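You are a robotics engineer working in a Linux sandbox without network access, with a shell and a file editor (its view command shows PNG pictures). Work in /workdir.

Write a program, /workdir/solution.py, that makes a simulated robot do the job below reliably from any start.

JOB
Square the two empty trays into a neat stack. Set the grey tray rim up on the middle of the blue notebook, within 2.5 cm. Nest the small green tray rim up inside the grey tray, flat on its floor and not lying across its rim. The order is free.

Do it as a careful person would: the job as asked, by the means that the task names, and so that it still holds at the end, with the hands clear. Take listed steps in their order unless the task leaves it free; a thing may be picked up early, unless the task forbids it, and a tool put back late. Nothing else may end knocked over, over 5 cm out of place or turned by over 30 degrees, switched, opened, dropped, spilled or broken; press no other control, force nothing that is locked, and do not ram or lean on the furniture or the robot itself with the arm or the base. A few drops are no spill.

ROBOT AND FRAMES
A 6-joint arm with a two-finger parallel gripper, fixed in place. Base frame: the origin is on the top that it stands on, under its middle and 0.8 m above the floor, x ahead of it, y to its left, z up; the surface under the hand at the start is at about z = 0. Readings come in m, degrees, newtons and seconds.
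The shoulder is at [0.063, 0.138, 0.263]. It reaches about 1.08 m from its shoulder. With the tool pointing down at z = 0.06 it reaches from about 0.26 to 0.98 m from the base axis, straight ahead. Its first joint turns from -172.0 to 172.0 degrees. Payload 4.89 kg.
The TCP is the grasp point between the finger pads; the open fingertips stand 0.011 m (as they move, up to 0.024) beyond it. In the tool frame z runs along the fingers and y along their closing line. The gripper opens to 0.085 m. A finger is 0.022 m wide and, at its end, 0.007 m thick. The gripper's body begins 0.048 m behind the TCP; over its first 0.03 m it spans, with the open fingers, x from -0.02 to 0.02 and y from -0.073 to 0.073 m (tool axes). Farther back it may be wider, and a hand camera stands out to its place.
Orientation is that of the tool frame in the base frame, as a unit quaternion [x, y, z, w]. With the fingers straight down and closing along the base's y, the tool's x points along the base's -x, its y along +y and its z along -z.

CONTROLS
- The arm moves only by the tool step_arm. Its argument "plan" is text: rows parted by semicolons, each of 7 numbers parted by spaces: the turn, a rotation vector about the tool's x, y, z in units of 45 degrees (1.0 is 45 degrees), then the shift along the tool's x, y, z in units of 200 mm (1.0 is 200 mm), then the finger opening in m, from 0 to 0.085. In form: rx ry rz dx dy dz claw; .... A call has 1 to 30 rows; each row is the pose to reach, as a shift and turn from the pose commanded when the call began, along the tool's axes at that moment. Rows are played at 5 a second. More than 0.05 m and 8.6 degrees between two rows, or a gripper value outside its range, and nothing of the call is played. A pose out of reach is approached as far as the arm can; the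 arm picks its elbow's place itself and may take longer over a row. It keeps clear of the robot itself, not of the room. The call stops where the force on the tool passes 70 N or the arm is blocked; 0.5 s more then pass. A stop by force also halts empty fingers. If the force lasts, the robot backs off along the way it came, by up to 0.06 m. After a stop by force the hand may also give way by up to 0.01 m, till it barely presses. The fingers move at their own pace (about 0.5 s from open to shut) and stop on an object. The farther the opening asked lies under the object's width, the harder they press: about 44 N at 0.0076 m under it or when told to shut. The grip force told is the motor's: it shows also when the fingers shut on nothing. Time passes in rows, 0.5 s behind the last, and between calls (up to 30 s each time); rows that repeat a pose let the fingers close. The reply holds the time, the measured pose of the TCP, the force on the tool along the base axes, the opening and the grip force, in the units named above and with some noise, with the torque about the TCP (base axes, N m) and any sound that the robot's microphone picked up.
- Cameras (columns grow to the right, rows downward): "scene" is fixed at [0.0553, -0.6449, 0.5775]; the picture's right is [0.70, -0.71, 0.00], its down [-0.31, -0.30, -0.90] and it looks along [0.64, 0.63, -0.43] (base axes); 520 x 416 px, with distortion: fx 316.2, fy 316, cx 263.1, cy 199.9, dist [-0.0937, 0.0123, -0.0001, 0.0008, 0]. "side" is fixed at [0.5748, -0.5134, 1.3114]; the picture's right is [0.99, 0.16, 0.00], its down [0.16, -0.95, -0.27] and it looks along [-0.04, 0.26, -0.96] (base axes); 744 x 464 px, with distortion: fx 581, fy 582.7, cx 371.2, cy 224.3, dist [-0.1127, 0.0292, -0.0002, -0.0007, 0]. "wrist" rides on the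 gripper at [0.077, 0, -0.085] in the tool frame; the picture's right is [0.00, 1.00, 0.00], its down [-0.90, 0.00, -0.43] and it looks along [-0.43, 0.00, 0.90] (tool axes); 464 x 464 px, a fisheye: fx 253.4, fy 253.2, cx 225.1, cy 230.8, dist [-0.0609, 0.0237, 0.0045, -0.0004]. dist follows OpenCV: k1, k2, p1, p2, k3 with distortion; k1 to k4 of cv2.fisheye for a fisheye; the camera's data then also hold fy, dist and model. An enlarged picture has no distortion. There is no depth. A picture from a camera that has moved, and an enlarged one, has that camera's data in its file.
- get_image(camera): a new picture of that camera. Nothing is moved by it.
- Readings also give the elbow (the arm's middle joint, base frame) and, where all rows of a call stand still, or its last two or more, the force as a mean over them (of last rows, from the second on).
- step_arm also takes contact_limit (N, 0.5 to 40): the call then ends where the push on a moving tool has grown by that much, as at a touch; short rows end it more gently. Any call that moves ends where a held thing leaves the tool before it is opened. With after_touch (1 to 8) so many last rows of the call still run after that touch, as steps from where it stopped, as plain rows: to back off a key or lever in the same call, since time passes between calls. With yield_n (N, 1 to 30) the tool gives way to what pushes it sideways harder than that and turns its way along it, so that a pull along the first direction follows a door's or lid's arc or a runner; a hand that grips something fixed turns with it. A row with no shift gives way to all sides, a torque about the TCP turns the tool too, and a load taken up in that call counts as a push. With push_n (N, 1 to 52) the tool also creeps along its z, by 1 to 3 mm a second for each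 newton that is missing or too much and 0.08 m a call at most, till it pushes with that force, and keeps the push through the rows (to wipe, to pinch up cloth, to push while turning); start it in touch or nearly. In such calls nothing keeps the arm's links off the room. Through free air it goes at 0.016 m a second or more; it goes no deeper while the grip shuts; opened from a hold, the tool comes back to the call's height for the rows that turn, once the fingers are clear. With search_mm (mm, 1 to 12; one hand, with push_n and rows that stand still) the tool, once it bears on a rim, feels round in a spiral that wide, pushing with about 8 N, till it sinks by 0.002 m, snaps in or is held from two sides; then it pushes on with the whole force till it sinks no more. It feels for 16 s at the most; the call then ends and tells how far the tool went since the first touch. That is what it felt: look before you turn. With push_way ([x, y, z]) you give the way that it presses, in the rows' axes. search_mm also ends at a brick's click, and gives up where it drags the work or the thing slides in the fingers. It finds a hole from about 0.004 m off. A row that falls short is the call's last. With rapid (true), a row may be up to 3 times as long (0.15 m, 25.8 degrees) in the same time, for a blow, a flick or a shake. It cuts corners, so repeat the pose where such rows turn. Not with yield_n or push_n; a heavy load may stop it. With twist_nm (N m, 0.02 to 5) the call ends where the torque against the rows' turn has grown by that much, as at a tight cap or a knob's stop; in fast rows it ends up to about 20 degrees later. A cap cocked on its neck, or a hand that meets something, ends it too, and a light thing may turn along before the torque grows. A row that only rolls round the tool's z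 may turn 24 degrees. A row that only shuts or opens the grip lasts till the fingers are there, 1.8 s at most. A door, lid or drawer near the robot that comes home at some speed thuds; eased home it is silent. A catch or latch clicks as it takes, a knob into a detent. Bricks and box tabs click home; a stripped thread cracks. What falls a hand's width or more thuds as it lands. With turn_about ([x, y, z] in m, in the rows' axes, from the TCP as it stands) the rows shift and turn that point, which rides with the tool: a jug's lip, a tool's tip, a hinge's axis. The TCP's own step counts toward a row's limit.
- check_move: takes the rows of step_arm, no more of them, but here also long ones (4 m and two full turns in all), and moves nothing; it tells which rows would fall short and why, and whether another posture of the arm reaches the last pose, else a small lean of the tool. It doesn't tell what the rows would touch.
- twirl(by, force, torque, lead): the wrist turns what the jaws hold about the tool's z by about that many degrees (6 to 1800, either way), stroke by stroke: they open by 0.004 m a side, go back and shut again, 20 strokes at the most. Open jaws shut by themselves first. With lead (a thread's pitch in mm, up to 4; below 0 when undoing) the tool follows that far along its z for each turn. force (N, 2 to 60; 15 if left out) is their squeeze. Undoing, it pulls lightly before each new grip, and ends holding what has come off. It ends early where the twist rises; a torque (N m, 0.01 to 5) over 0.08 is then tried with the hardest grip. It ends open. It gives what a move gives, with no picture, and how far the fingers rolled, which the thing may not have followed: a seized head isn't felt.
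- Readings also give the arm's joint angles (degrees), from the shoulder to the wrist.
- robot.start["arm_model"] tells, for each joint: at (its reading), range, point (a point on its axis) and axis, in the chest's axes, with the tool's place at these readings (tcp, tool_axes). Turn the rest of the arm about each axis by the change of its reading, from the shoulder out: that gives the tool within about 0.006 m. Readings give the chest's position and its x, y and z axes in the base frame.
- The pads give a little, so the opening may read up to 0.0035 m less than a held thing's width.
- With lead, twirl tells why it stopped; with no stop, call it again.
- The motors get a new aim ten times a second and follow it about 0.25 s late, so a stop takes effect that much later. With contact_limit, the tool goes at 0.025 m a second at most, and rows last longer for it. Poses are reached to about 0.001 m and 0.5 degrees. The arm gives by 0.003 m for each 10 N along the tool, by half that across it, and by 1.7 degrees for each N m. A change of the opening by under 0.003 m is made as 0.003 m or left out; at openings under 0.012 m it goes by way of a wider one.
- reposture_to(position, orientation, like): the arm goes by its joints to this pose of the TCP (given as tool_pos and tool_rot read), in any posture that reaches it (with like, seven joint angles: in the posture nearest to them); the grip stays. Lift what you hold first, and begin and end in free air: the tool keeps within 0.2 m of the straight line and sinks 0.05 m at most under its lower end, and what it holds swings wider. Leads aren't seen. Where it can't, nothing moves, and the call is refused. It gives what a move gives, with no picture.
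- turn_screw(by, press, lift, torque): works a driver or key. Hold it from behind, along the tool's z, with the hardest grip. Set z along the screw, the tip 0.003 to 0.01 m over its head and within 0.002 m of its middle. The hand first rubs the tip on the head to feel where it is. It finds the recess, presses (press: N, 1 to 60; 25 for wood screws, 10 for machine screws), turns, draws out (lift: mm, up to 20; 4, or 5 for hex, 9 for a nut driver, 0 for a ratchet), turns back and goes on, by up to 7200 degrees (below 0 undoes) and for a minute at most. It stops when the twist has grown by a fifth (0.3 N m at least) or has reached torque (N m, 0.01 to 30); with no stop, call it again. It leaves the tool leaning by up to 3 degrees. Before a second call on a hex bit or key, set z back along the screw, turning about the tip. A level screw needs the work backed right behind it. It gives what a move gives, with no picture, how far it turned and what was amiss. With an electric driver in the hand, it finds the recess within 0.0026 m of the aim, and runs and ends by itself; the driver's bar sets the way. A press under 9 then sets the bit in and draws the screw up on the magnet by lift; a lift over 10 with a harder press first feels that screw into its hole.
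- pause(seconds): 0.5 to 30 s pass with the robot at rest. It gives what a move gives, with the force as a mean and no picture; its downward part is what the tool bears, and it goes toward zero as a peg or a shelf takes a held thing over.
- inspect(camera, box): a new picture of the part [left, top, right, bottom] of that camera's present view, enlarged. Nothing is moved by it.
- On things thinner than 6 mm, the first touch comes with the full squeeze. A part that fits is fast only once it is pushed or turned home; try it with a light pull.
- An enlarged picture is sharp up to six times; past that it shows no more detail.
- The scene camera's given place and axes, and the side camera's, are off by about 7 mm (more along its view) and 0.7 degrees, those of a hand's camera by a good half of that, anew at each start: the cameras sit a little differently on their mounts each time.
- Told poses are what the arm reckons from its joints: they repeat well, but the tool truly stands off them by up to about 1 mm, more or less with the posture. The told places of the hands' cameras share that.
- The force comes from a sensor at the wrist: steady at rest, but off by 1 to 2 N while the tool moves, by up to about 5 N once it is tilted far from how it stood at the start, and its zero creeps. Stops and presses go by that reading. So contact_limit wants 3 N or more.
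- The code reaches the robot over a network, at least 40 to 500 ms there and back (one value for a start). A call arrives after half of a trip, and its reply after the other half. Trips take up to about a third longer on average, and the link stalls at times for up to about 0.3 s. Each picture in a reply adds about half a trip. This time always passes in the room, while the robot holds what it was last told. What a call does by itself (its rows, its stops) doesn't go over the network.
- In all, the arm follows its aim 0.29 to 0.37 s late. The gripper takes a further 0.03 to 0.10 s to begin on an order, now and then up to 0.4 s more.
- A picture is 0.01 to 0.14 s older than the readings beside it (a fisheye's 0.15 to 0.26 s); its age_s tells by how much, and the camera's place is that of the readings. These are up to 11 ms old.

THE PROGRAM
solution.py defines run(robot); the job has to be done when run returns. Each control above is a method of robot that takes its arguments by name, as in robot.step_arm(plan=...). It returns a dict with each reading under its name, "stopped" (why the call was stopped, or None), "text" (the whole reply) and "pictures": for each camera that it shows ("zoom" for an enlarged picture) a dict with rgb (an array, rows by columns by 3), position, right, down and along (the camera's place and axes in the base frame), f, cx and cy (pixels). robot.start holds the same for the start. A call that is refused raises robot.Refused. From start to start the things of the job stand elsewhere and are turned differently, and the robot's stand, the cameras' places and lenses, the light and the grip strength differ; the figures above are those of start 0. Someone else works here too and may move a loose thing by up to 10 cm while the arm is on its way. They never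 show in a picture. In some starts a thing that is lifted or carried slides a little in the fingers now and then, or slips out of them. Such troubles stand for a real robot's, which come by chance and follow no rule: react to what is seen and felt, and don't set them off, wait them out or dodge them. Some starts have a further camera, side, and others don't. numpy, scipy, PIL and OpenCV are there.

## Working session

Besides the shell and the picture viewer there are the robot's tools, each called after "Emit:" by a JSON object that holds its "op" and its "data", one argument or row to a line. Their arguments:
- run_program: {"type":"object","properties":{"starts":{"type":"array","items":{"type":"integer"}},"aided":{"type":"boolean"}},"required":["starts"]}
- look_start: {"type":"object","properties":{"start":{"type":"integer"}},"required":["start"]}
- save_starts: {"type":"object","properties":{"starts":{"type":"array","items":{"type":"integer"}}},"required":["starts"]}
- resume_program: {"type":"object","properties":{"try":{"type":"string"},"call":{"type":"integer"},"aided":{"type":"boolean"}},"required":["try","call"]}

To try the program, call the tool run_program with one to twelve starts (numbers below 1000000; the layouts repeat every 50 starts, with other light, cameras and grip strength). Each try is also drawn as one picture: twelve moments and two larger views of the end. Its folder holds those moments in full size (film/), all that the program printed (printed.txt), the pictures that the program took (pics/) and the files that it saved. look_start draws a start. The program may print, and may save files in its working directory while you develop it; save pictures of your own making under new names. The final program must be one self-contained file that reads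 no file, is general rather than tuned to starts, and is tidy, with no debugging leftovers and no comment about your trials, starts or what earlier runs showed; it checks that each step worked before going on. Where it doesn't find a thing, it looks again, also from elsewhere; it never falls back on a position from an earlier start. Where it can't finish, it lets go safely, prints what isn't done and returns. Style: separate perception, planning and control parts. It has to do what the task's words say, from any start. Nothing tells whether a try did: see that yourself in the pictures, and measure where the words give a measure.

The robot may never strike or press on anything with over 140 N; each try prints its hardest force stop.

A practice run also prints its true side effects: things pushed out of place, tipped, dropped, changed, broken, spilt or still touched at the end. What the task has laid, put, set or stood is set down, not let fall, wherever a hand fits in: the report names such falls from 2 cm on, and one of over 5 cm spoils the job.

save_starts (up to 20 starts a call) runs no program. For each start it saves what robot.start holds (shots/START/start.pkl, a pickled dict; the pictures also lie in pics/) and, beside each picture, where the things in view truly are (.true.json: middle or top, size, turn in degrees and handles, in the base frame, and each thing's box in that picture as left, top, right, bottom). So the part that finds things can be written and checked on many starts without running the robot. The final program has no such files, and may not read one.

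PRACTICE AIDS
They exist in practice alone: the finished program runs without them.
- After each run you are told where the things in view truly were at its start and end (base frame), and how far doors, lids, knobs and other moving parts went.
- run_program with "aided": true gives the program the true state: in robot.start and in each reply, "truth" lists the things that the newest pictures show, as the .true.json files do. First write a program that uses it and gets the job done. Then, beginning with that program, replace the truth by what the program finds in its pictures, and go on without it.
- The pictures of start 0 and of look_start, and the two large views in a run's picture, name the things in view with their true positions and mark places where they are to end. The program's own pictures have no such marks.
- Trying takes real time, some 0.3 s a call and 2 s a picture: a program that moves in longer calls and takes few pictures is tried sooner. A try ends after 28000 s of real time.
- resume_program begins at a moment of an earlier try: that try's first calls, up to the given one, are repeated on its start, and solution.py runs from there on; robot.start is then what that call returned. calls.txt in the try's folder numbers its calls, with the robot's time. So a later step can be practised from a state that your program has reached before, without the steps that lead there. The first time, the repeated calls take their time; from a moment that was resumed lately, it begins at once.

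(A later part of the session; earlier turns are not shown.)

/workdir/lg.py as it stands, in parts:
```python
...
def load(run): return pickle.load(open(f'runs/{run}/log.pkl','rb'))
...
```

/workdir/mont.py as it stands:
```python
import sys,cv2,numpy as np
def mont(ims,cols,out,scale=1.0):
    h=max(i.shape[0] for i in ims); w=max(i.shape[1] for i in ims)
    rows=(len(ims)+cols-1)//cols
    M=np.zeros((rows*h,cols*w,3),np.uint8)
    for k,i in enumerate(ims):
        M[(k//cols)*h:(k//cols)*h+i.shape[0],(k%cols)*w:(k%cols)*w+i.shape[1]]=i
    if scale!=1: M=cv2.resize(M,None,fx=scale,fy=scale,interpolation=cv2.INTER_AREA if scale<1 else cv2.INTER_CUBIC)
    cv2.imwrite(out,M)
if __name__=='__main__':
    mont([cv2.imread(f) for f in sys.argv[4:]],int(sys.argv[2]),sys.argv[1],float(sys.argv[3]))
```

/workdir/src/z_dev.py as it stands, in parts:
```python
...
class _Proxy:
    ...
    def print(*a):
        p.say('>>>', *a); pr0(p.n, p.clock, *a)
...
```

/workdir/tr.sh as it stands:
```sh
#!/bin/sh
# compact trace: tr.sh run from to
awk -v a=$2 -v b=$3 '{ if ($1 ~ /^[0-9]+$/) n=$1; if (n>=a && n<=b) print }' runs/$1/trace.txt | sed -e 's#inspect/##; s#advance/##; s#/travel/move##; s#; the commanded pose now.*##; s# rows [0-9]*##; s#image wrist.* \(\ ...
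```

```bash
cd /workdir; ./tr.sh 010_start23 1 9 330; grep -n "" runs/010_start23/calls.txt | sed -n 1,8p | cut -c1-200; ./tr.sh 010_start22 53 63 170; python3 - <<'E'
import pickle
for k in range(30):
    s=pickle.load(open(f'/workdir/shots/{k}/start.pkl','rb')); print(k,s['tool_pos'],end='; ')
E
ls runs/010_start23/film; python3 mont.py view/a.png 3 1.2 shots/23/pics/*scene.png shots/23/pics/*side.png shots/23/pics/*wrist.png
```

```text
1 1.5 set_opening [0.5759, 0.12, 0.3333] yaw -0.1 tilt 0.1 j6 -1.5 F [0.0, 0.0, 0.1] w 0.0176 0.1  
2 image scene calibrate/_spot/_likely_places #0
3 4.2 calibrate/_spot [0.4633, 0.2273, 0.4033] yaw 23.6 tilt 6.2 j6 -11.7 F [1.3, -0.3, -0.8] w 0.0176 0.0 stopped in row 8: the force on the tool passed its limit at 76 N (the readings are from after the stop); the commanded pose is now the measured one 
>>> Setback: the arm was stopped on its way.
4 5.8 back_out/rise/move [0.4636, 0.2268, 0.4335] yaw 23.3 tilt 4.7 j6 -11.5 F [0.1, -0.1, -0.9] w 0.0176 0.0  
5 image scene calibrate/_spot/_likely_places #1
6 8.4 calibrate/_spot [0.4656, 0.1536, 0.4358] yaw 3.9 tilt 4.2 j6 -2.9 F [0.7, 3.8, 0.4] w 0.0029 0.0 stopped in row 6: the force on the tool passed its limit at 89 N (the readings are from after the stop); the commanded pose is now the measured one 
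>>> Setback: the arm was stopped on its way.
7 10.0 back_out/rise/move [0.4663, 0.1559, 0.4653] yaw 3.9 tilt 4.2 j6 -2.7 F [2.5, 2.7, -1.1] w 0.0176 0.0  
8 image scene calibrate/_spot/_likely_places #2
9 13.9 calibrate/_spot [0.4779, -0.2004, 0.4] yaw 0.8 tilt 0.2 j6 -43.2 F [0.1, 0.3, 0.4] w 0.0176 0.0  
1:1 1.5 s step_arm
2:2 1.6 s get_image
3:3 4.2 s step_arm
4:4 5.8 s step_arm
5:5 5.9 s get_image
6:6 8.4 s step_arm
7:7 10.0 s step_arm
8:8 10.1 s get_image
53 77.7 locate/_measure [0.4312, -0.2489, 0.1047] yaw -50.2 tilt 0.1 j6 -1.0 F [-0.1, -0.5, 0.4] w 0.0181 0.1  
54 pic #16
    seen green tray [ 392.2 -202.3   32.3] yaw 69.5 tilt 0.0 s0.00 n0  ERR [ -20.9 -147.8   21.3] -26.5
55 80.9 locate/_measure [0.3714, -0.2587, 0.1042] yaw -110.4 tilt 0.1 j6 51.4 F [0.5, -0.4, 0.0] w 0.0181 0.0  
56 pic #17
    seen green tray [ 241.8 -197.4    8.7] yaw 95.5 tilt 12.1 s0.99 n77  ERR [ 0.3  2.5 -2.5] -0.5
57 83.4 locate/_measure [0.2205, -0.253, 0.0816] yaw -110.4 tilt 0.0 j6 26.2 F [0.1, -0.4, 0.4] w 0.0181 0.0  
58 pic #18
    seen green tray [ 244.2 -198.2   11.5] yaw 95.9 tilt 11.9 s1.00 n78  ERR [-0.6  0.2  0.3] -0.1
59 86.0 locate/_measure [0.3108, -0.2793, 0.0838] yaw -80.3 tilt 0.2 j6 11.6 F [0.3, 0.1, 0.4] w 0.0181 0.1  
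60 pic #19
    seen grey tray [ 2.996e+02 -2.201e+02  2.000e-01] yaw 69.5 tilt 0.0 s0.98 n59  ERR [-0.2  0.3  0.2] -0.5
61 89.5 pick/pick [0.2496, -0.2492, 0.0845] yaw -9.4 tilt 9.6 j6 -73.6 F [0.5, 0.0, -0.1] w 0.0181 0.1  
>>> Setback: the arm fell short of its goal.
62 91.0 back_out/rise/move [0.2499, -0.2482, 0.1142] yaw -9.4 tilt 9.6 j6 -73.5 F [0.1, -0.2, 0.3] w 0.0181 0.0  
63 92.8 locate/_measure [0.3036, -0.208, 0.0839] yaw -9.4 tilt 0.2 j6 -55.9 F [0.1, -0.1, 0.1] w 0.0181 0.1  
0 [0.6006, 0.1203, 0.3079]; 1 [0.4329, -0.0867, 0.3046]; 2 [0.5191, 0.0335, 0.2711]; 3 [0.6298, -0.083, 0.26]; 4 [0.5847, 0.0799, 0.2604]; 5 [0.515, -0.0063, 0.2972]; 6 [0.5986, 0.1086, 0.2293]; 7 [0.4929, 0.0125, 0.3149]; 8 [0.4233, -0.3441, 0.2871]; 9 [0.5619, -0.1675, 0.3364]; 10 [0.1401, -0.4458, 0.298]; 11 [0.4984, -0.2284, 0.2812]; 12 [0.3851, -0.2881, 0.2753]; 13 [0.4988, -0.3901, 0.3313]; 14 [0.5411, -0.1271, 0.2368]; 15 [0.4564, -0.4459, 0.293]; 16 [0.5849, -0.0514, 0.2384]; 17 [0.2373, -0.5743, 0.2317]; 18 [0.5569, -0.0327, 0.3006]; 19 [0.5088, -0.3042, 0.3329]; 20 [0.5723, -0.1085, 0.3031]; 21 [0.507, -0.1748, 0.2526]; 22 [0.3978, -0.1824, 0.2816]; 23 [0.576, 0.1198, 0.3333]; 24 [0.5482, 0.1318, 0.3253]; 25 [0.3364, -0.3279, 0.3296]; 26 [0.5077, -0.1511, 0.2476]; 27 [0.5227, 0.1854, 0.2946]; 28 [0.2315, -0.5851, 0.3061]; 29 [0.4639, -0.116, 0.2756]; 00_0s.png
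01_6s.png
02_16s.png
03_30s.png
04_45s.png
05_56s.png
06_62s.png
07_74s.png
08_88s.png
09_100s.png
10_113s.png
11_120s.png
```

View /workdir/view/a.png

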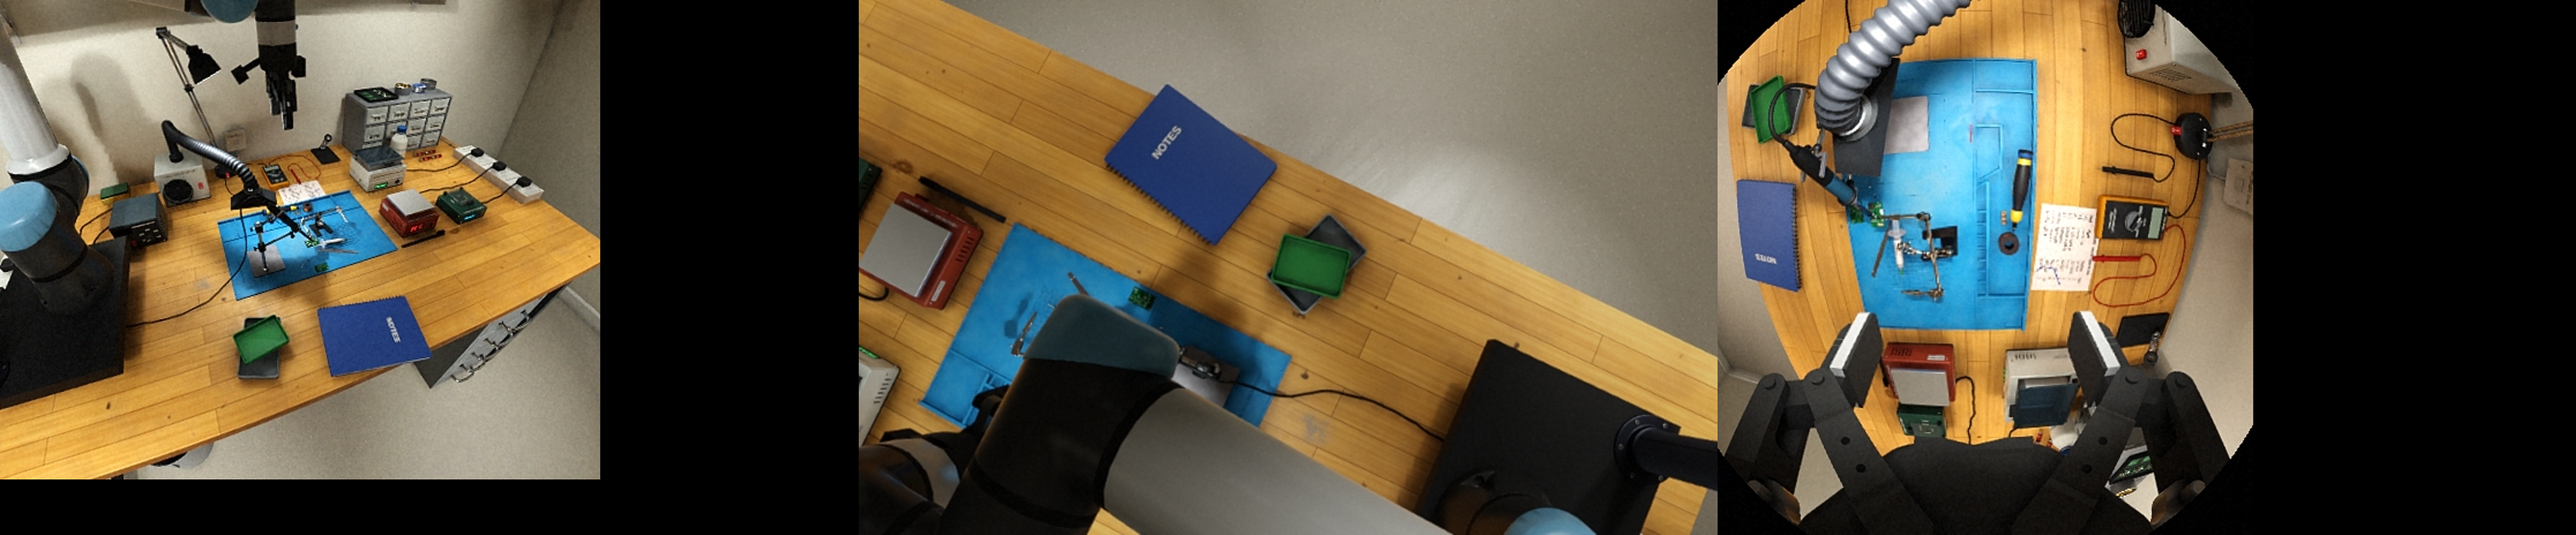

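```bash
cd /workdir && ls && wc -l src/*.py && cat src/a_head.py src/b_percept.py
```

```text
build.sh
ev.py
exp2.py
exp3.py
f1.py
lg.py
lib.py
mont.py
pics
runs
shots
solution.py
src
start0
t1.py
t2.py
t3.py
t4.py
t5.py
t6.py
t7.py
t8.py
tab.py
tr.sh
view
  107 src/a_head.py
  331 src/b_percept.py
  174 src/c_plan.py
  168 src/d_control.py
  176 src/e_job.py
   86 src/z_dev.py
 1042 total
"""Nest the green tray in the grey tray and stand the pair on the middle of the notebook.

Perception fits the outlines of the three things in the hand camera's pictures, planning turns
their poses into views, grasps and goals, control moves the arm, and the job ties them together
in a loop of looking, acting and checking. Lengths are in metres and angles in degrees.
"""
from collections import namedtuple
from contextlib import suppress
from itertools import product

import cv2
import numpy as np
from scipy.optimize import least_squares
from scipy.spatial.transform import Rotation

# ------------------------------------------------------------------------------------------------
# Geometry
# ------------------------------------------------------------------------------------------------

# A thing's frame lies in the middle of its underside, with x along its length and z up.
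Shape = namedtuple("Shape", "name length width height")
GREEN = Shape("green tray", 0.100, 0.070, 0.014)
GREY = Shape("grey tray", 0.130, 0.080, 0.016)
BOOK = Shape("notebook", 0.210, 0.149, 0.013)
WALL = 0.003
FLOOR = 0.0035
UP = np.array([0.0, 0.0, 1.0])

# The hand's frame lies at the TCP, with y along the closing line and z up the fingers.
HAND_TO_TOOL = np.diag([-1.0, 1.0, -1.0])
CAMERA_ON_HAND = np.array([-0.077, 0.0, 0.085])
FINGER_HALF_WIDTH = 0.011
FULL_OPENING = 0.085


class Pose:
    """A rigid frame: an origin and a matrix whose columns are its axes."""

    def __init__(self, origin=(0.0, 0.0, 0.0), axes=None):
        self.origin = np.array(origin, float)
        self.axes = np.eye(3) if axes is None else np.array(axes, float)

    @classmethod
    def level(cls, origin, yaw=0.0):
        return cls(origin, Rotation.from_euler("z", yaw, degrees=True).as_matrix())

    @classmethod
    def of_vector(cls, vector):
        """The pose given by a shift and a rotation vector in degrees."""
        return cls(vector[:3], Rotation.from_rotvec(np.array(vector[3:]), degrees=True).as_matrix())

    def __matmul__(self, other):
        return Pose(self.apply(other.origin), self.axes @ other.axes)

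    def apply(self, points):
        return np.asarray(points) @ self.axes.T + self.origin

    def inverse(self):
        return Pose(-self.axes.T @ self.origin, self.axes.T)

    def shifted(self, shift):
        return Pose(self.origin + shift, self.axes)

    def at_height(self, z):
        return Pose([*self.origin[:2], z], self.axes)

    def levelled(self):
        return Pose.level(self.origin, self.yaw)

    @property
    def turn(self):
        return Rotation.from_matrix(self.axes).as_rotvec(degrees=True)

    @property
    def yaw(self):
        return np.degrees(np.arctan2(self.axes[1, 0], self.axes[0, 0]))

    @property
    def tilt(self):
        return np.degrees(np.arccos(min(1.0, abs(self.axes[2, 2]))))


def wrap(angle, period=360.0):
    return (angle + period / 2) % period - period / 2


def heading(yaw):
    return np.array([np.cos(np.radians(yaw)), np.sin(np.radians(yaw)), 0.0])


def apart(first, second):
    """The level distance between two poses."""
    return np.linalg.norm((first.origin - second.origin)[:2])


def box(shape):
    """The corners of the box that holds a thing, in its own frame."""
    corners = np.array(list(product((-0.5, 0.5), (-0.5, 0.5), (0.0, 1.0))))
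    return corners * [shape.length, shape.width, shape.height]


def fingertip_reach(opening):
    """How far the fingertips stand beyond the TCP; they swing on links as the gripper shuts."""
    link = 0.057
    return 0.024 - link + np.sqrt(link ** 2 - (opening / 2 - 0.006) ** 2)


# ------------------------------------------------------------------------------------------------
# Perception
# ------------------------------------------------------------------------------------------------

Colours = namedtuple("Colours", "green blue wood grey pale")
Edges = namedtuple("Edges", "view points tangents rays visible")
Sighting = namedtuple("Sighting", "pose agreeing support")

EDGE_ROUNDING = 0.001
FOOT_INSET = 0.0012
EDGE_NOISE = 0.5  # pixels
GOOD_SUPPORT = 0.8
FAIR_SUPPORT = 0.6
FEWEST_POINTS = 30

# How far a guessed pose may be off: along its x, y and z, then about them.
MOUNT_DOUBT = np.array([0.004, 0.004, 0.006, 0.4, 0.4, 0.4])
FREE = np.array([0.05, 0.05, 0.03, 15.0, 15.0, 30.0])
LEVEL = np.array([0.05, 0.05, 0.03, 0.05, 0.05, 30.0])
FLAT = np.array([0.05, 0.05, 0.0003, 0.05, 0.05, 30.0])
GRIPPED = np.array([0.01, 0.0002, 0.004, 0.1, 5.0, 0.1])


def classify(rgb):
    """Sort pixels into the colours of the things, the bench's wood, and pale floor or glare."""
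    r, g, b = rgb[..., 0], rgb[..., 1], rgb[..., 2]
    high, low = rgb.max(-1), rgb.min(-1)
    scale = high + 14.0
    green = (g - np.maximum(r, b)) / scale > 0.13
    blue = (b - np.maximum(r, g)) / scale > np.interp(high, (130, 200), (0.16, 0.07))
    blue &= g - r < 0.52 * (b - r)
    wood = ((r - b) / scale > 0.3) & (r > 0.97 * g) & (g > b)
    plain = ((high - low) / scale < 0.3) & ~green & ~blue
    return Colours(green, blue, wood, plain & (high <= 190), plain & (high > 190))


def outline_cues(shape, rgb):
    """A signal that falls across the thing's outline, and what may lie inside and outside it."""
    r, g, b = rgb[..., 0], rgb[..., 1], rgb[..., 2]
    colours = classify(rgb)
    if shape is GREEN:
        return g - (r + b) / 2, colours.green, ~colours.green
    if shape is BOOK:
        return b - np.maximum(r, g), colours.blue, ~colours.blue
    high, low = rgb.max(-1), rgb.min(-1)
    tinted = colours.wood & (high - low < 0.42 * high) & (high < 160)
    return (np.minimum(low, 150.0) - high, colours.grey | tinted,
            (colours.wood & ~tinted) | colours.blue | colours.pale)


def gripper_hulls(opening):
    """Convex pieces that cover the gripper, in the hand's frame."""
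    tip, pad = -fingertip_reach(opening), opening / 2
    sections = [(0.0125, pad - 0.001, pad + 0.011, tip - 0.001),
                (0.0135, pad - 0.001, pad + 0.019, tip + 0.036),
                (0.0150, pad - 0.003, pad + 0.033, tip + 0.044),
                (0.0200, 0.0, 0.052 + pad / 2, 0.068),
                (0.0400, 0.0, 0.060, 0.088)]
    hulls = [np.array([[x * half, side * y, z] for half, inner, outer, z in pair
                       for x in (-1, 1) for y in (inner, outer)])
             for pair in zip(sections, sections[1:]) for side in (-1, 1)]
    return hulls + [np.array(list(product((-0.02, 0.02), (-0.03, 0.03), (0.045, 0.088))))]


class View:
    """A picture with its camera. The mount is the hand camera's offset from its told place."""

    def __init__(self, picture, mount=Pose(), hand=None, opening=0.0):
        self.rgb = picture["rgb"].astype(np.float32)
        axes = np.array([picture["right"], picture["down"], picture["along"]]).T
        self.told = Pose(picture["position"], Rotation.from_matrix(axes).as_matrix())
        self.mount = mount
        self.focal = np.array([picture["f"], picture.get("fy", picture["f"])])
        self.centre = np.array([picture["cx"], picture["cy"]])
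        self.fisheye = picture.get("model") == "fisheye"
        self.dist = np.array(picture.get("dist", np.zeros(5)), float)
        self.clear = (cv2.blur(self.rgb.max(-1), (5, 5)) > 3).astype(np.uint8)
        if hand is not None:
            for hull in gripper_hulls(opening):
                self.hide(hand.apply(hull))

    @property
    def camera(self):
        return self.told @ self.mount

    def project(self, points):
        x, y, z = np.moveaxis(self.camera.inverse().apply(points), -1, 0)
        radius = np.maximum(np.hypot(x, y), 1e-9)
        angle = np.arctan2(radius, z)
        if self.fisheye:
            gain = self._bend(angle) / radius
            u, v = x * gain, y * gain
        else:
            k1, k2, p1, p2, k3 = self.dist
            x, y = x / np.maximum(z, 1e-6), y / np.maximum(z, 1e-6)
            r2 = x * x + y * y
            gain = 1 + r2 * (k1 + r2 * (k2 + r2 * k3))
            u = x * gain + 2 * p1 * x * y + p2 * (r2 + 2 * x * x)
            v = y * gain + 2 * p2 * x * y + p1 * (r2 + 2 * y * y)
        pixels = np.stack([u, v], -1) * self.focal + self.centre
        pixels[angle > (1.7 if self.fisheye else 1.0)] = -1000.0
        return pixels

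    def rays(self, pixels):
        """Unit rays through pixels of the hand camera, in that camera's frame."""
        flat = (pixels - self.centre) / self.focal
        radius = np.maximum(np.linalg.norm(flat, axis=-1), 1e-9)
        angles = np.linspace(0.0, 1.5, 600)
        angle = np.interp(radius, self._bend(angles), angles)
        return np.column_stack([flat * (np.sin(angle) / radius)[:, None], np.cos(angle)])

    def _bend(self, angle):
        return angle * np.polyval([*self.dist[3::-1], 1.0], angle ** 2)

    def sample(self, pixels):
        """The colours at a grid of pixels, and whether the scene shows there."""
        pixels = pixels.astype(np.float32)
        return (cv2.remap(self.rgb, pixels, None, cv2.INTER_LINEAR),
                cv2.remap(self.clear, pixels, None, cv2.INTER_NEAREST) > 0)

    def hide(self, hull):
        """Mark the part of the picture behind a convex body as showing nothing."""
        share = np.linspace(0.0, 1.0, 5)[:, None, None, None]
        pixels = self.project((hull[:, None] * share + hull[None] * (1 - share)).reshape(-1, 3))
        pixels = pixels[pixels[:, 0] > -1000.0]
        if len(pixels) > 2:
            cv2.fillConvexPoly(self.clear, cv2.convexHull(pixels.round().astype(np.int32)), 0)


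def search(view, shape, around, span):
    """The level pose near a point where the thing's colours best fill its footprint, or None.

    The footprint scores for the thing's colours inside it and for other colours around it.
    """
    cell = max(0.002, span / 110)
    steps = np.arange(-span - shape.length * 0.7, span + shape.length * 0.7, cell)
    x, y = np.meshgrid(around[0] + steps, around[1] + steps)
    top = np.full_like(x, around[2] + shape.height)
    rgb, clear = view.sample(view.project(np.stack([x, y, top], -1)))
    green, blue, wood, grey, pale = (layer.astype(np.float32) for layer in classify(rgb))
    if shape is GREEN:
        within, without = 2 * green - 1, 1 - 2 * green
    elif shape is GREY:
        within, without = 3 * grey + 2.5 * green - 2, wood + blue + 0.5 * green - grey
    else:
        within, without = 2 * blue + green + pale + 0.6 * grey - 1, 1 - 2 * blue
    within, without = within * clear, without * clear
    margin = max(0.012, 2.5 * cell)
    half = int((np.hypot(shape.length, shape.width) / 2 + 1.5 * margin) / cell)
    u, v = np.meshgrid(*[np.arange(-half, half + 1) * cell] * 2)
    best, found = (0.55 if shape is BOOK else 1.0), None
    for yaw in range(0, 180, 4):
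        c, s, _ = heading(yaw)
        out = np.maximum(abs(u * c + v * s) - shape.length / 2, abs(v * c - u * s) - shape.width / 2)
        inner = (out < 0).astype(np.float32)
        ring = ((out >= 0) & (out < margin)).astype(np.float32)
        inside = cv2.filter2D(within, -1, inner / inner.sum(), borderType=cv2.BORDER_CONSTANT)
        outside = cv2.filter2D(without, -1, ring / ring.sum(), borderType=cv2.BORDER_CONSTANT)
        score = np.where(inside > 0.15, inside + outside, 0.0)
        place = np.unravel_index(score.argmax(), score.shape)
        if score[place] > best:
            best, found = score[place], Pose.level([x[place], y[place], around[2]], yaw)
    return found


def outline(shape, eye):
    """Points on the straight edges that bound the thing as seen from a point in its frame."""
    half = np.array([shape.length, shape.width, 0.0]) / 2
    points, tangents = [], []
    for normal in np.array([[1.0, 0, 0], [0, 1.0, 0], [-1.0, 0, 0], [0, -1.0, 0]]):
        tangent = np.cross(UP, normal)
        out, along = abs(half @ normal) - EDGE_ROUNDING, abs(half @ tangent) - 0.009
        rim = normal * out + UP * (shape.height - EDGE_ROUNDING)
        foot = normal * (out - FOOT_INSET) + UP * EDGE_ROUNDING
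        wall_shows = shape is not BOOK and np.cross(tangent, rim - foot) @ (eye - rim) > 0
        for offset in np.linspace(-along, along, int(along / shape.length * 60)):
            points.append((foot if wall_shows else rim) + tangent * offset)
            tangents.append(tangent)
    return np.array(points), np.array(tangents)


def find_edges(view, shape, pose, reach):
    """Look across the expected outline, reach pixels to either side, for where it truly lies."""
    points, tangents = outline(shape, pose.inverse().apply(view.camera.origin))
    pixels = view.project(pose.apply(points))
    along = view.project(pose.apply(points + 0.001 * tangents)) - pixels
    along /= np.maximum(np.linalg.norm(along, axis=1, keepdims=True), 1e-9)
    across = np.column_stack([-along[:, 1], along[:, 0]])
    offsets = np.arange(-reach - 3, reach + 3.1, 0.5)
    lines = pixels[:, None] + across[:, None] * offsets[:, None]
    samples = [view.sample(lines + along[:, None] * side) for side in (-1.0, 0.0, 1.0)]
    rgb, clear = np.mean([rgb for rgb, _ in samples], 0), samples[1][1]
    signal, inner, outer = outline_cues(shape, rgb)
    fall = signal[:, 5:-7] - signal[:, 7:-5]
    offsets = offsets[6:-6]
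    valid = (inner[:, 2:-10] & (inner[:, :-12] | inner[:, 4:-8]) & outer[:, 10:-2] & outer[:, 12:]
             & clear[:, :-12] & clear[:, 12:] & (fall > 3))
    score = np.where(valid, np.sqrt(abs(fall)) * np.exp(-0.5 * (offsets / reach) ** 2), 0.0)
    peak = offsets[score.argmax(1)]
    for _ in range(3):
        if shape is GREEN:  # its walls mirror the wood, so place the edge by plain contrast
            rows, at = np.arange(len(peak)), np.abs(offsets - peak[:, None]).argmin(1) + 6
            contrast = rgb[rows, at - 4] - rgb[rows, at + 4]
            fall = ((rgb[:, 5:-7] - rgb[:, 7:-5]) * contrast[:, None]).sum(-1)
        weight = np.maximum(fall, 0) ** 2 * (abs(offsets - peak[:, None]) < 1.8) + 1e-9
        peak = weight @ offsets / weight.sum(1)
    middle = clear.shape[1] // 2
    visible = clear[:, middle - 6] & clear[:, middle + 6]
    if shape is not GREEN:
        visible &= ~classify(rgb[:, middle - 2:middle + 3]).green.any(1)
    found = visible & valid.any(1)
    rays = view.rays(pixels + across * peak[:, None])
    return Edges(view, points[found], tangents[found], rays[found], visible.sum())


def misfit(edges, pose, mount):
    """How many pixels outside the outline of the thing at this pose each found edge point lies."""
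    camera = pose.inverse() @ edges.view.told @ mount
    sight = edges.points - camera.origin
    normal = np.cross(sight, edges.tangents)
    distance = np.linalg.norm(normal, axis=1)
    rays = edges.rays @ camera.axes.T
    angle = (normal * rays).sum(1) / distance - EDGE_ROUNDING / np.linalg.norm(sight, axis=1)
    return angle * edges.view.focal[0]


def soften(pixels):
    """Residuals whose squares are a Cauchy loss, so that stray edge points count for little."""
    scaled = pixels / EDGE_NOISE
    return np.sign(scaled) * np.sqrt(2.0 * np.log1p(scaled ** 2 / 2.0))


def judge(edges, pose, mount):
    """Count the edge points that agree with a pose; its support is their share of those in view."""
    agreeing = (abs(misfit(edges, pose, mount)) < 1.5).sum()
    return Sighting(pose, agreeing, agreeing / max(edges.visible, FEWEST_POINTS))


def fit(view, shape, guess, doubt, pivot=None, reaches=(14, 9, 5, 3)):
    """Fit a thing's pose to its outline; doubt is how far the guess may be off about the pivot."""
    pivot = pivot or guess
    change = np.zeros(6)

    def posed(change):
        return pivot @ Pose.of_vector(change * doubt) @ pivot.inverse() @ guess

    for reach in reaches:
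        edges = find_edges(view, shape, posed(change), reach)
        slack = max(1.0, reach / 3)

        def residuals(change):
            return np.concatenate([soften(misfit(edges, posed(change), view.mount) / slack), change])

        change = least_squares(residuals, change, method="lm", max_nfev=140).x
    return judge(edges, posed(change), view.mount)


def fit_resting(view, shape, guess):
    """Fit a thing that lies still: level, unless its outline shows a clear tilt."""
    if shape is BOOK:
        return fit(view, shape, guess, FLAT)
    free = fit(view, shape, guess, FREE)
    level = fit(view, shape, free.pose.levelled(), LEVEL, reaches=(6, 4, 3))
    return free if free.pose.tilt > 3.5 and free.agreeing >= level.agreeing else level


def best_of(sightings):
    return max(sightings, key=lambda sighting: sighting.agreeing)


def recognise(view, shape, guess, span=0.14):
    """The best fit of a thing, at its guessed pose or within a span around it."""
    guesses = (guess, search(view, shape, guess.origin, span))
    return best_of(fit_resting(view, shape, pose) for pose in guesses if pose)


def still_there(view, shape, pose):
    """Whether a thing shows at the pose that was measured before."""
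    seen = fit(view, shape, pose, FLAT)
    return (seen.support > FAIR_SUPPORT and apart(seen.pose, pose) < 0.0035
            and abs(wrap(seen.pose.yaw - pose.yaw)) < 4)


def crowding(views, points):
    """The share of points in space that clutter may fill: no view sees bare ground past them."""
    bare, shown = np.zeros((2, len(points)), bool)
    for view in views:
        rgb, clear = view.sample(view.project(points)[None])
        colours = classify(rgb)
        ground = colours.wood | colours.blue | colours.green | colours.pale
        ground |= colours.grey & (rgb.max(-1) > 110)
        bare |= (clear & ground)[0]
        shown |= clear[0]
    return np.mean(shown & ~bare)


def calibrate(views, guesses):
    """Fit the hand camera's mount together with the things that several views of theirs show.

    guesses maps each shape to its rough pose and the doubt in that. Returns the mount and the
    support in the view that agrees least.
    """
    shapes = list(guesses)
    change = np.zeros(6 + 6 * len(shapes))

    def unpack(change):
        mount, *rest = change.reshape(-1, 6)
        return Pose.of_vector(mount * MOUNT_DOUBT), [
            guesses[shape][0] @ Pose.of_vector(part * guesses[shape][1])
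            for shape, part in zip(shapes, rest)]

    for reach in (18, 12, 6, 3, 3):
        mount, poses = unpack(change)
        for view in views:
            view.mount = mount
        edge_sets = [(index, find_edges(view, shape, poses[index], reach))
                     for index, shape in enumerate(shapes) for view in views]
        slack = max(1.0, reach / 3)

        def residuals(change):
            mount, poses = unpack(change)
            return np.concatenate([soften(misfit(edges, poses[index], mount) / slack)
                                   for index, edges in edge_sets] + [change])

        change = least_squares(residuals, change, method="lm", max_nfev=400).x
    mount, poses = unpack(change)
    agreeing = [judge(edges, poses[index], mount).agreeing for index, edges in edge_sets]
    visible = [edges.visible for _, edges in edge_sets]
    agreeing, visible = np.reshape([agreeing, visible], (2, len(shapes), -1)).sum(1)
    return mount, min(agreeing / np.maximum(visible, FEWEST_POINTS))
```

```bash
cd /workdir && cat src/c_plan.py src/d_control.py
```

```text
# ------------------------------------------------------------------------------------------------
# Planning
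# ------------------------------------------------------------------------------------------------

# The openings of a grip: on the way in, as told, as read with the tray in it, and to let go.
Grip = namedtuple("Grip", "approach squeeze width release")
GRIPS = {GREEN: Grip(0.018, 0.0, WALL, 0.0125),  # pinched by an end wall
         GREY: Grip(FULL_OPENING, 0.073, GREY.width, FULL_OPENING)}  # clasped by its long walls
GRIP_HEIGHT = 0.006  # of the fingertips over a tray's underside

WAIST_X = 0.06  # the first joint's axis lies this far ahead of the origin
ARM_OFFSET = 0.134  # and the arm's plane this far to its left
ROLL_LIMIT = 165.0
HAND_BULK = np.array([[x, y, z] for x in np.arange(-0.11, 0.06, 0.015)
                      for y in np.arange(-0.075, 0.08, 0.015)
                      for z in ((-0.02, 0.06) if abs(x) < 0.03 and abs(y) < 0.05 else (0.06,))])

OVERVIEW_HEIGHT = 0.40
TRAVEL_HEIGHT = 0.16
VIEW_HEIGHTS = {GREEN: 0.072, GREY: 0.085, BOOK: 0.16}
CARRY_HEIGHT = 0.032  # of a tray's underside over the bench

FINGER_ROOM = 0.003  # how far off its middle the green tray goes into the grey one
CENTRE_TOLERANCE = 0.012


def radius(point):
    return np.hypot(point[0] - WAIST_X, point[1])


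def bearing(point):
    return np.degrees(np.arctan2(point[1], point[0] - WAIST_X))


def neutral_yaw(point):
    """The hand's yaw at a point with the last joint in the middle of its range."""
    return bearing(point) - np.degrees(np.arcsin(min(1.0, ARM_OFFSET / radius(point))))


def roll(hand):
    return wrap(hand.yaw - neutral_yaw(hand.origin))


def within_reach(point):
    """The nearest point at the same height that the hand reaches pointing down."""
    farthest = np.interp(point[2], (0.06, 0.2, OVERVIEW_HEIGHT), (0.915, 0.89, 0.78))
    return point + heading(bearing(point)) * (np.clip(radius(point), 0.22, farthest) - radius(point))


def awkwardness(hands, overviews):
    """The cost of going through hand poses from the first on: turns, clutter and limits."""
    cost = 0.0
    for before, hand in zip(hands, hands[1:]):
        cost += abs(roll(hand) - roll(before)) / 360 + (roll(hand) / 360) ** 2
        cost += 8 * crowding(overviews, hand.apply(HAND_BULK))
        cost += 100 * (abs(roll(hand)) > ROLL_LIMIT)
        cost += 1000 * np.linalg.norm(within_reach(hand.origin) - hand.origin)
    return cost


def plan_path(start, goal, step):
    """Poses along the straight line to a goal, turning the way that the last joint allows."""
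    turn = roll(goal) - roll(start) + wrap(neutral_yaw(goal.origin) - neutral_yaw(start.origin))
    leans = [(pose.levelled().inverse() @ pose).turn for pose in (start, goal)]
    shift, lean = goal.origin - start.origin, leans[1] - leans[0]
    count = int(max(np.linalg.norm(shift) / step, np.hypot(turn, np.linalg.norm(lean)) / 8)) + 1
    return [Pose.level(start.origin + share * shift, start.yaw + share * turn)
            @ Pose.of_vector([0.0, 0.0, 0.0, *(leans[0] + share * lean)])
            for share in np.arange(1, count + 1) / count]


def plan_route(start, goal):
    """Waypoints up, across and down; a long way is gone well above the bench."""
    height = max(start.origin[2], goal.origin[2], TRAVEL_HEIGHT * (apart(start, goal) > 0.18))
    above = goal.at_height(height)
    return [start.at_height(height), Pose(within_reach(above.origin), above.axes), goal]


def view_pose(place, height, yaw):
    """A hand pose that puts the camera nearly over a place, with the fingers beside it."""
    point = np.array([*place[:2], height]) + 0.06 * heading(yaw)
    return Pose.level(point, yaw)


def plan_overview(place, height, attempt):
    """A view from high over a place, turned another way at each attempt."""
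    hand = view_pose(place, height, bearing(place) + (0, -50, 30)[attempt % 3])
    return Pose(within_reach(hand.origin), hand.axes)


def plan_view(shape, pose, hand, overviews, spent):
    """The handiest close view of a thing, from another side than the spent yaws."""
    height = pose.origin[2] + VIEW_HEIGHTS[shape]
    views = [view_pose(pose.origin, height, hand.yaw + turn) for turn in range(0, 360, 30)]
    return min(views, key=lambda view: awkwardness([hand, view], overviews)
               + 3 * any(abs(wrap(view.yaw - yaw)) < 50 for yaw in spent))


def plan_calibration(pose, hand, overviews):
    """Three close views of the grey tray, a quarter turn apart."""
    height = pose.origin[2] + VIEW_HEIGHTS[GREY]
    tours = [[view_pose(pose.origin, height, hand.yaw + middle + turn) for turn in (90, 0, -90)]
             for middle in range(-120, 121, 20)]
    return min(tours, key=lambda tour: awkwardness([hand, *tour], overviews))


def sweep_places():
    """Places that together bring the whole of the arm's reach ahead of it into view."""
    return [np.array([WAIST_X, 0.0, 0.0]) + distance * heading(angle)
            for distance, angles in ((0.35, (-60, -20, 20, 60)), (0.7, (50, 25, 0, -25, -50)))
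            for angle in angles]


def grasps(shape):
    """The hand poses, in a tray's frame, at which it may be gripped."""
    height = GRIP_HEIGHT + fingertip_reach(GRIPS[shape].width)
    if shape is GREY:
        return [Pose.level([0.0, 0.0, height], yaw) for yaw in (0, 180)]
    return [Pose.level([end * (GREEN.length - WALL) / 2, 0.0, height], yaw)
            for end in (-1, 1) for yaw in (-90, 90)]


def seats(shape, support, grasp):
    """The poses in which a tray, held at a grasp, may end on its support: either way round."""
    if shape is GREY:
        rise, shift = BOOK.height, 0.0
    else:
        rise, shift = FLOOR, -FINGER_ROOM * np.sign(grasp.origin[0])
    return [support @ Pose.level([0.0, 0.0, rise], yaw) @ Pose([shift, 0.0, 0.0]) for yaw in (0, 180)]


def plan_seat(shape, support, grasp, hand, overviews):
    """The handier of the hand poses that put a held tray in its seat."""
    return min((seat @ grasp for seat in seats(shape, support, grasp)),
               key=lambda goal: awkwardness([hand, goal], overviews))


def finger_clash(hand, opening, grey):
    """The share of the fingertips' outline that would come down on the grey tray's walls."""
    tips = [[x, side * (opening / 2 + y), -fingertip_reach(opening)]
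            for x in np.linspace(-FINGER_HALF_WIDTH, FINGER_HALF_WIDTH, 7)
            for y in np.linspace(0.0, 0.008, 5) for side in (-1, 1)]
    x, y, z = grey.inverse().apply(hand.apply(tips)).T
    out = np.maximum(abs(x) - GREY.length / 2, abs(y) - GREY.width / 2)
    return np.mean((out > -WALL - 0.001) & (out < 0.001) & (z < GREY.height + 0.002))


def plan_pick(shape, pose, support, hand, overviews):
    """The best hand pose to grip a tray at, and the grasp that results as the fingers shut.

    Where the grey tray leaves the outer finger little room, a pinch starts farther inward.
    """
    options = []
    for grasp, inward in product(grasps(shape), (0.0, 0.005) if shape is GREEN else (0.0,)):
        pick = pose @ grasp.shifted([-inward * np.sign(grasp.origin[0]), 0.0, 0.0])
        seat = plan_seat(shape, support, grasp, pick, overviews)
        cost = awkwardness([hand, pick, seat], overviews) + 100 * inward
        if shape is GREEN:
            cost += 100 * finger_clash(pick, GRIPS[shape].approach, support)
        options.append((cost, pick, grasp))
    return min(options, key=lambda option: option[0])[1:]


def is_nested(green, grey):
    inside = grey.inverse() @ green
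    slack = np.array([GREY.length - GREEN.length, GREY.width - GREEN.width]) / 2
    return (all(abs(inside.origin[:2]) < slack) and inside.origin[2] < FLOOR + 0.004
            and inside.tilt < 7 and abs(wrap(inside.yaw, 180)) < 5)


def is_centred(grey, book):
    return apart(grey, book) < CENTRE_TOLERANCE and grey.tilt < 4.5


# ------------------------------------------------------------------------------------------------
# Control
# ------------------------------------------------------------------------------------------------

ROWS_PER_CALL = 20
TOUCH_FORCE = 4.0


class Setback(Exception):
    """A step did not work out; the job lets go, looks again and goes on from what it sees."""


class Arm:
    """Moves the hand to poses and keeps track of where it is."""

    def __init__(self, robot):
        self.robot = robot
        self.opening = min(robot.start["width"], FULL_OPENING)
        self.pose = Pose()
        self._note(robot.start, self.pose)

    def move(self, *waypoints, step=0.04):
        """Go through free air along straight lines."""
        if self._follow(waypoints, step):
            raise Setback("the arm was stopped on its way")
        if np.linalg.norm(self.pose.origin - waypoints[-1].origin) > 0.01:
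            raise Setback("the arm fell short of its goal")

    def travel(self, goal):
        self.move(*plan_route(self.pose, goal))

    def feel(self, goal):
        """Go slowly toward a goal until something is touched; returns the distance left."""
        self._follow([goal], 0.004, contact_limit=TOUCH_FORCE)
        return np.linalg.norm(self.pose.origin - goal.origin)

    def rise(self, distance):
        self.move(self.pose.shifted(distance * UP), step=0.012)

    def set_opening(self, opening):
        """Open or shut the fingers where the hand stands."""
        if opening != self.opening:
            self.opening = opening
            self._play([self.pose] * 2)

    def holds(self, grip):
        return abs(self.width - grip.width) < max(0.002, 0.05 * grip.width)

    def _follow(self, waypoints, step, **limits):
        """Play the path through the waypoints; returns whether the robot stopped it."""
        path = [self.pose]
        for waypoint in waypoints:
            path += plan_path(path[-1], waypoint, step)
        path = path[1:] + path[-1:]
        return any(self._play(path[first:first + ROWS_PER_CALL], **limits)
                   for first in range(0, len(path), ROWS_PER_CALL))

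    def _play(self, poses, **limits):
        rows = []
        for pose in poses:
            change = self.pose.inverse() @ pose
            row = [*HAND_TO_TOOL @ change.turn / 45, *HAND_TO_TOOL @ change.origin / 0.2]
            rows.append(" ".join(f"{value:.5f}" for value in (*row, self.opening)))
        reply = self.robot.step_arm(plan=";".join(rows), **limits)
        self._note(reply, poses[-1])
        return bool(reply["stopped"])

    def _note(self, reading, aim):
        """Take in a reading. The aim's axes are finer than those read, so they stand if they agree."""
        axes = Rotation.from_quat(reading["tool_rot"]).as_matrix() @ HAND_TO_TOOL
        read = Pose(reading["tool_pos"], axes)
        reached = np.linalg.norm((aim.inverse() @ read).turn) < 1.0
        self.pose = Pose(read.origin, aim.axes) if reached else read
        self.width = reading["width"]


class Eyes:
    """Moves the hand camera to find and measure the things, and remembers where they were."""

    def __init__(self, robot, arm):
        self.robot, self.arm = robot, arm
        self.mount = Pose()
        self.calibrated = False
        self.attempt = 0
        self.known = {}
        self.overviews = []

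    def look(self):
        picture = self.robot.get_image(camera="wrist")["pictures"]["wrist"]
        return View(picture, self.mount, self.arm.pose, self.arm.width)

    def locate(self, shape):
        """The thing's exact pose: it is looked for where it was, then farther afield."""
        if shape in self.known and self._measure(shape):
            return self.known[shape]
        for _ in self._spot(shape):
            if self._measure(shape):
                return self.known[shape]
        raise Setback(f"the {shape.name} is not found")

    def calibrate(self):
        """Find how the hand camera sits on its mount, from views of the trays on several sides."""
        for shape in (GREEN, GREY):
            if not any(self._spot(shape)):
                raise Setback(f"the {shape.name} is not found")
        self.arm.travel(plan_overview(self.known[GREY].origin, OVERVIEW_HEIGHT / 2, self.attempt))
        views = [self.look()]
        self.overviews += views
        if self.update(views[0], GREY) <= FAIR_SUPPORT:
            raise Setback("the grey tray is not where it was")
        guesses = {GREY: (self.known[GREY].levelled().at_height(0.0), FLAT)}
        if (self.update(views[0], GREEN) > FAIR_SUPPORT
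                and apart(self.known[GREEN], self.known[GREY]) < 0.05):
            guesses[GREEN] = (self.known[GREEN].levelled(), FREE)
        for hand in plan_calibration(guesses[GREY][0], self.arm.pose, self.overviews):
            self.arm.travel(hand)
            views.append(self.look())
        mount, agreement = calibrate(views, guesses)
        if agreement <= FAIR_SUPPORT:
            raise Setback("the views of the trays do not agree")
        self.mount, self.calibrated = mount, True

    def update(self, view, shape):
        """Look for a thing in a picture and note its pose; returns the sighting's support."""
        seen = recognise(view, shape, self.known[shape])
        if seen.support > FAIR_SUPPORT:
            self.known[shape] = seen.pose
        return seen.support

    def _measure(self, shape):
        """Measure a thing from close above, following it if it has moved; returns if it showed."""
        spent = []
        for _ in range(4):
            expected = self.known[shape]
            self.arm.travel(plan_view(shape, expected, self.arm.pose, self.overviews, spent))
            support = self.update(self.look(), shape)
            if support <= FAIR_SUPPORT and spent:
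                return False
            if apart(self.known[shape], expected) < 0.025:
                if support > (FAIR_SUPPORT if spent else GOOD_SUPPORT):
                    return True
                spent.append(self.arm.pose.yaw)
        return False

    def _spot(self, shape):
        """Look down from high over one place after another, pausing whenever the thing shows."""
        for place in self._likely_places(shape):
            self.arm.travel(plan_overview(place, OVERVIEW_HEIGHT, self.attempt))
            view = self.look()
            self.overviews = [*self.overviews[-5:], view]
            seen = recognise(view, shape, Pose([*place[:2], 0.0]), span=0.25)
            if seen.support > FAIR_SUPPORT:
                self.known[shape] = seen.pose.levelled()
                yield seen

    def _likely_places(self, shape):
        for other in (shape,) if shape is BOOK else (shape, GREEN if shape is GREY else GREY):
            if other in self.known:
                yield self.known[other].origin
        for name in ("scene", "side"):
            if name in self.robot.start["pictures"]:
                view = View(self.robot.get_image(camera=name)["pictures"][name])
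                found = search(view, shape, (0.45, 0.0, 0.0), 0.6)
                if found:
                    yield found.origin
        yield from sweep_places()
```

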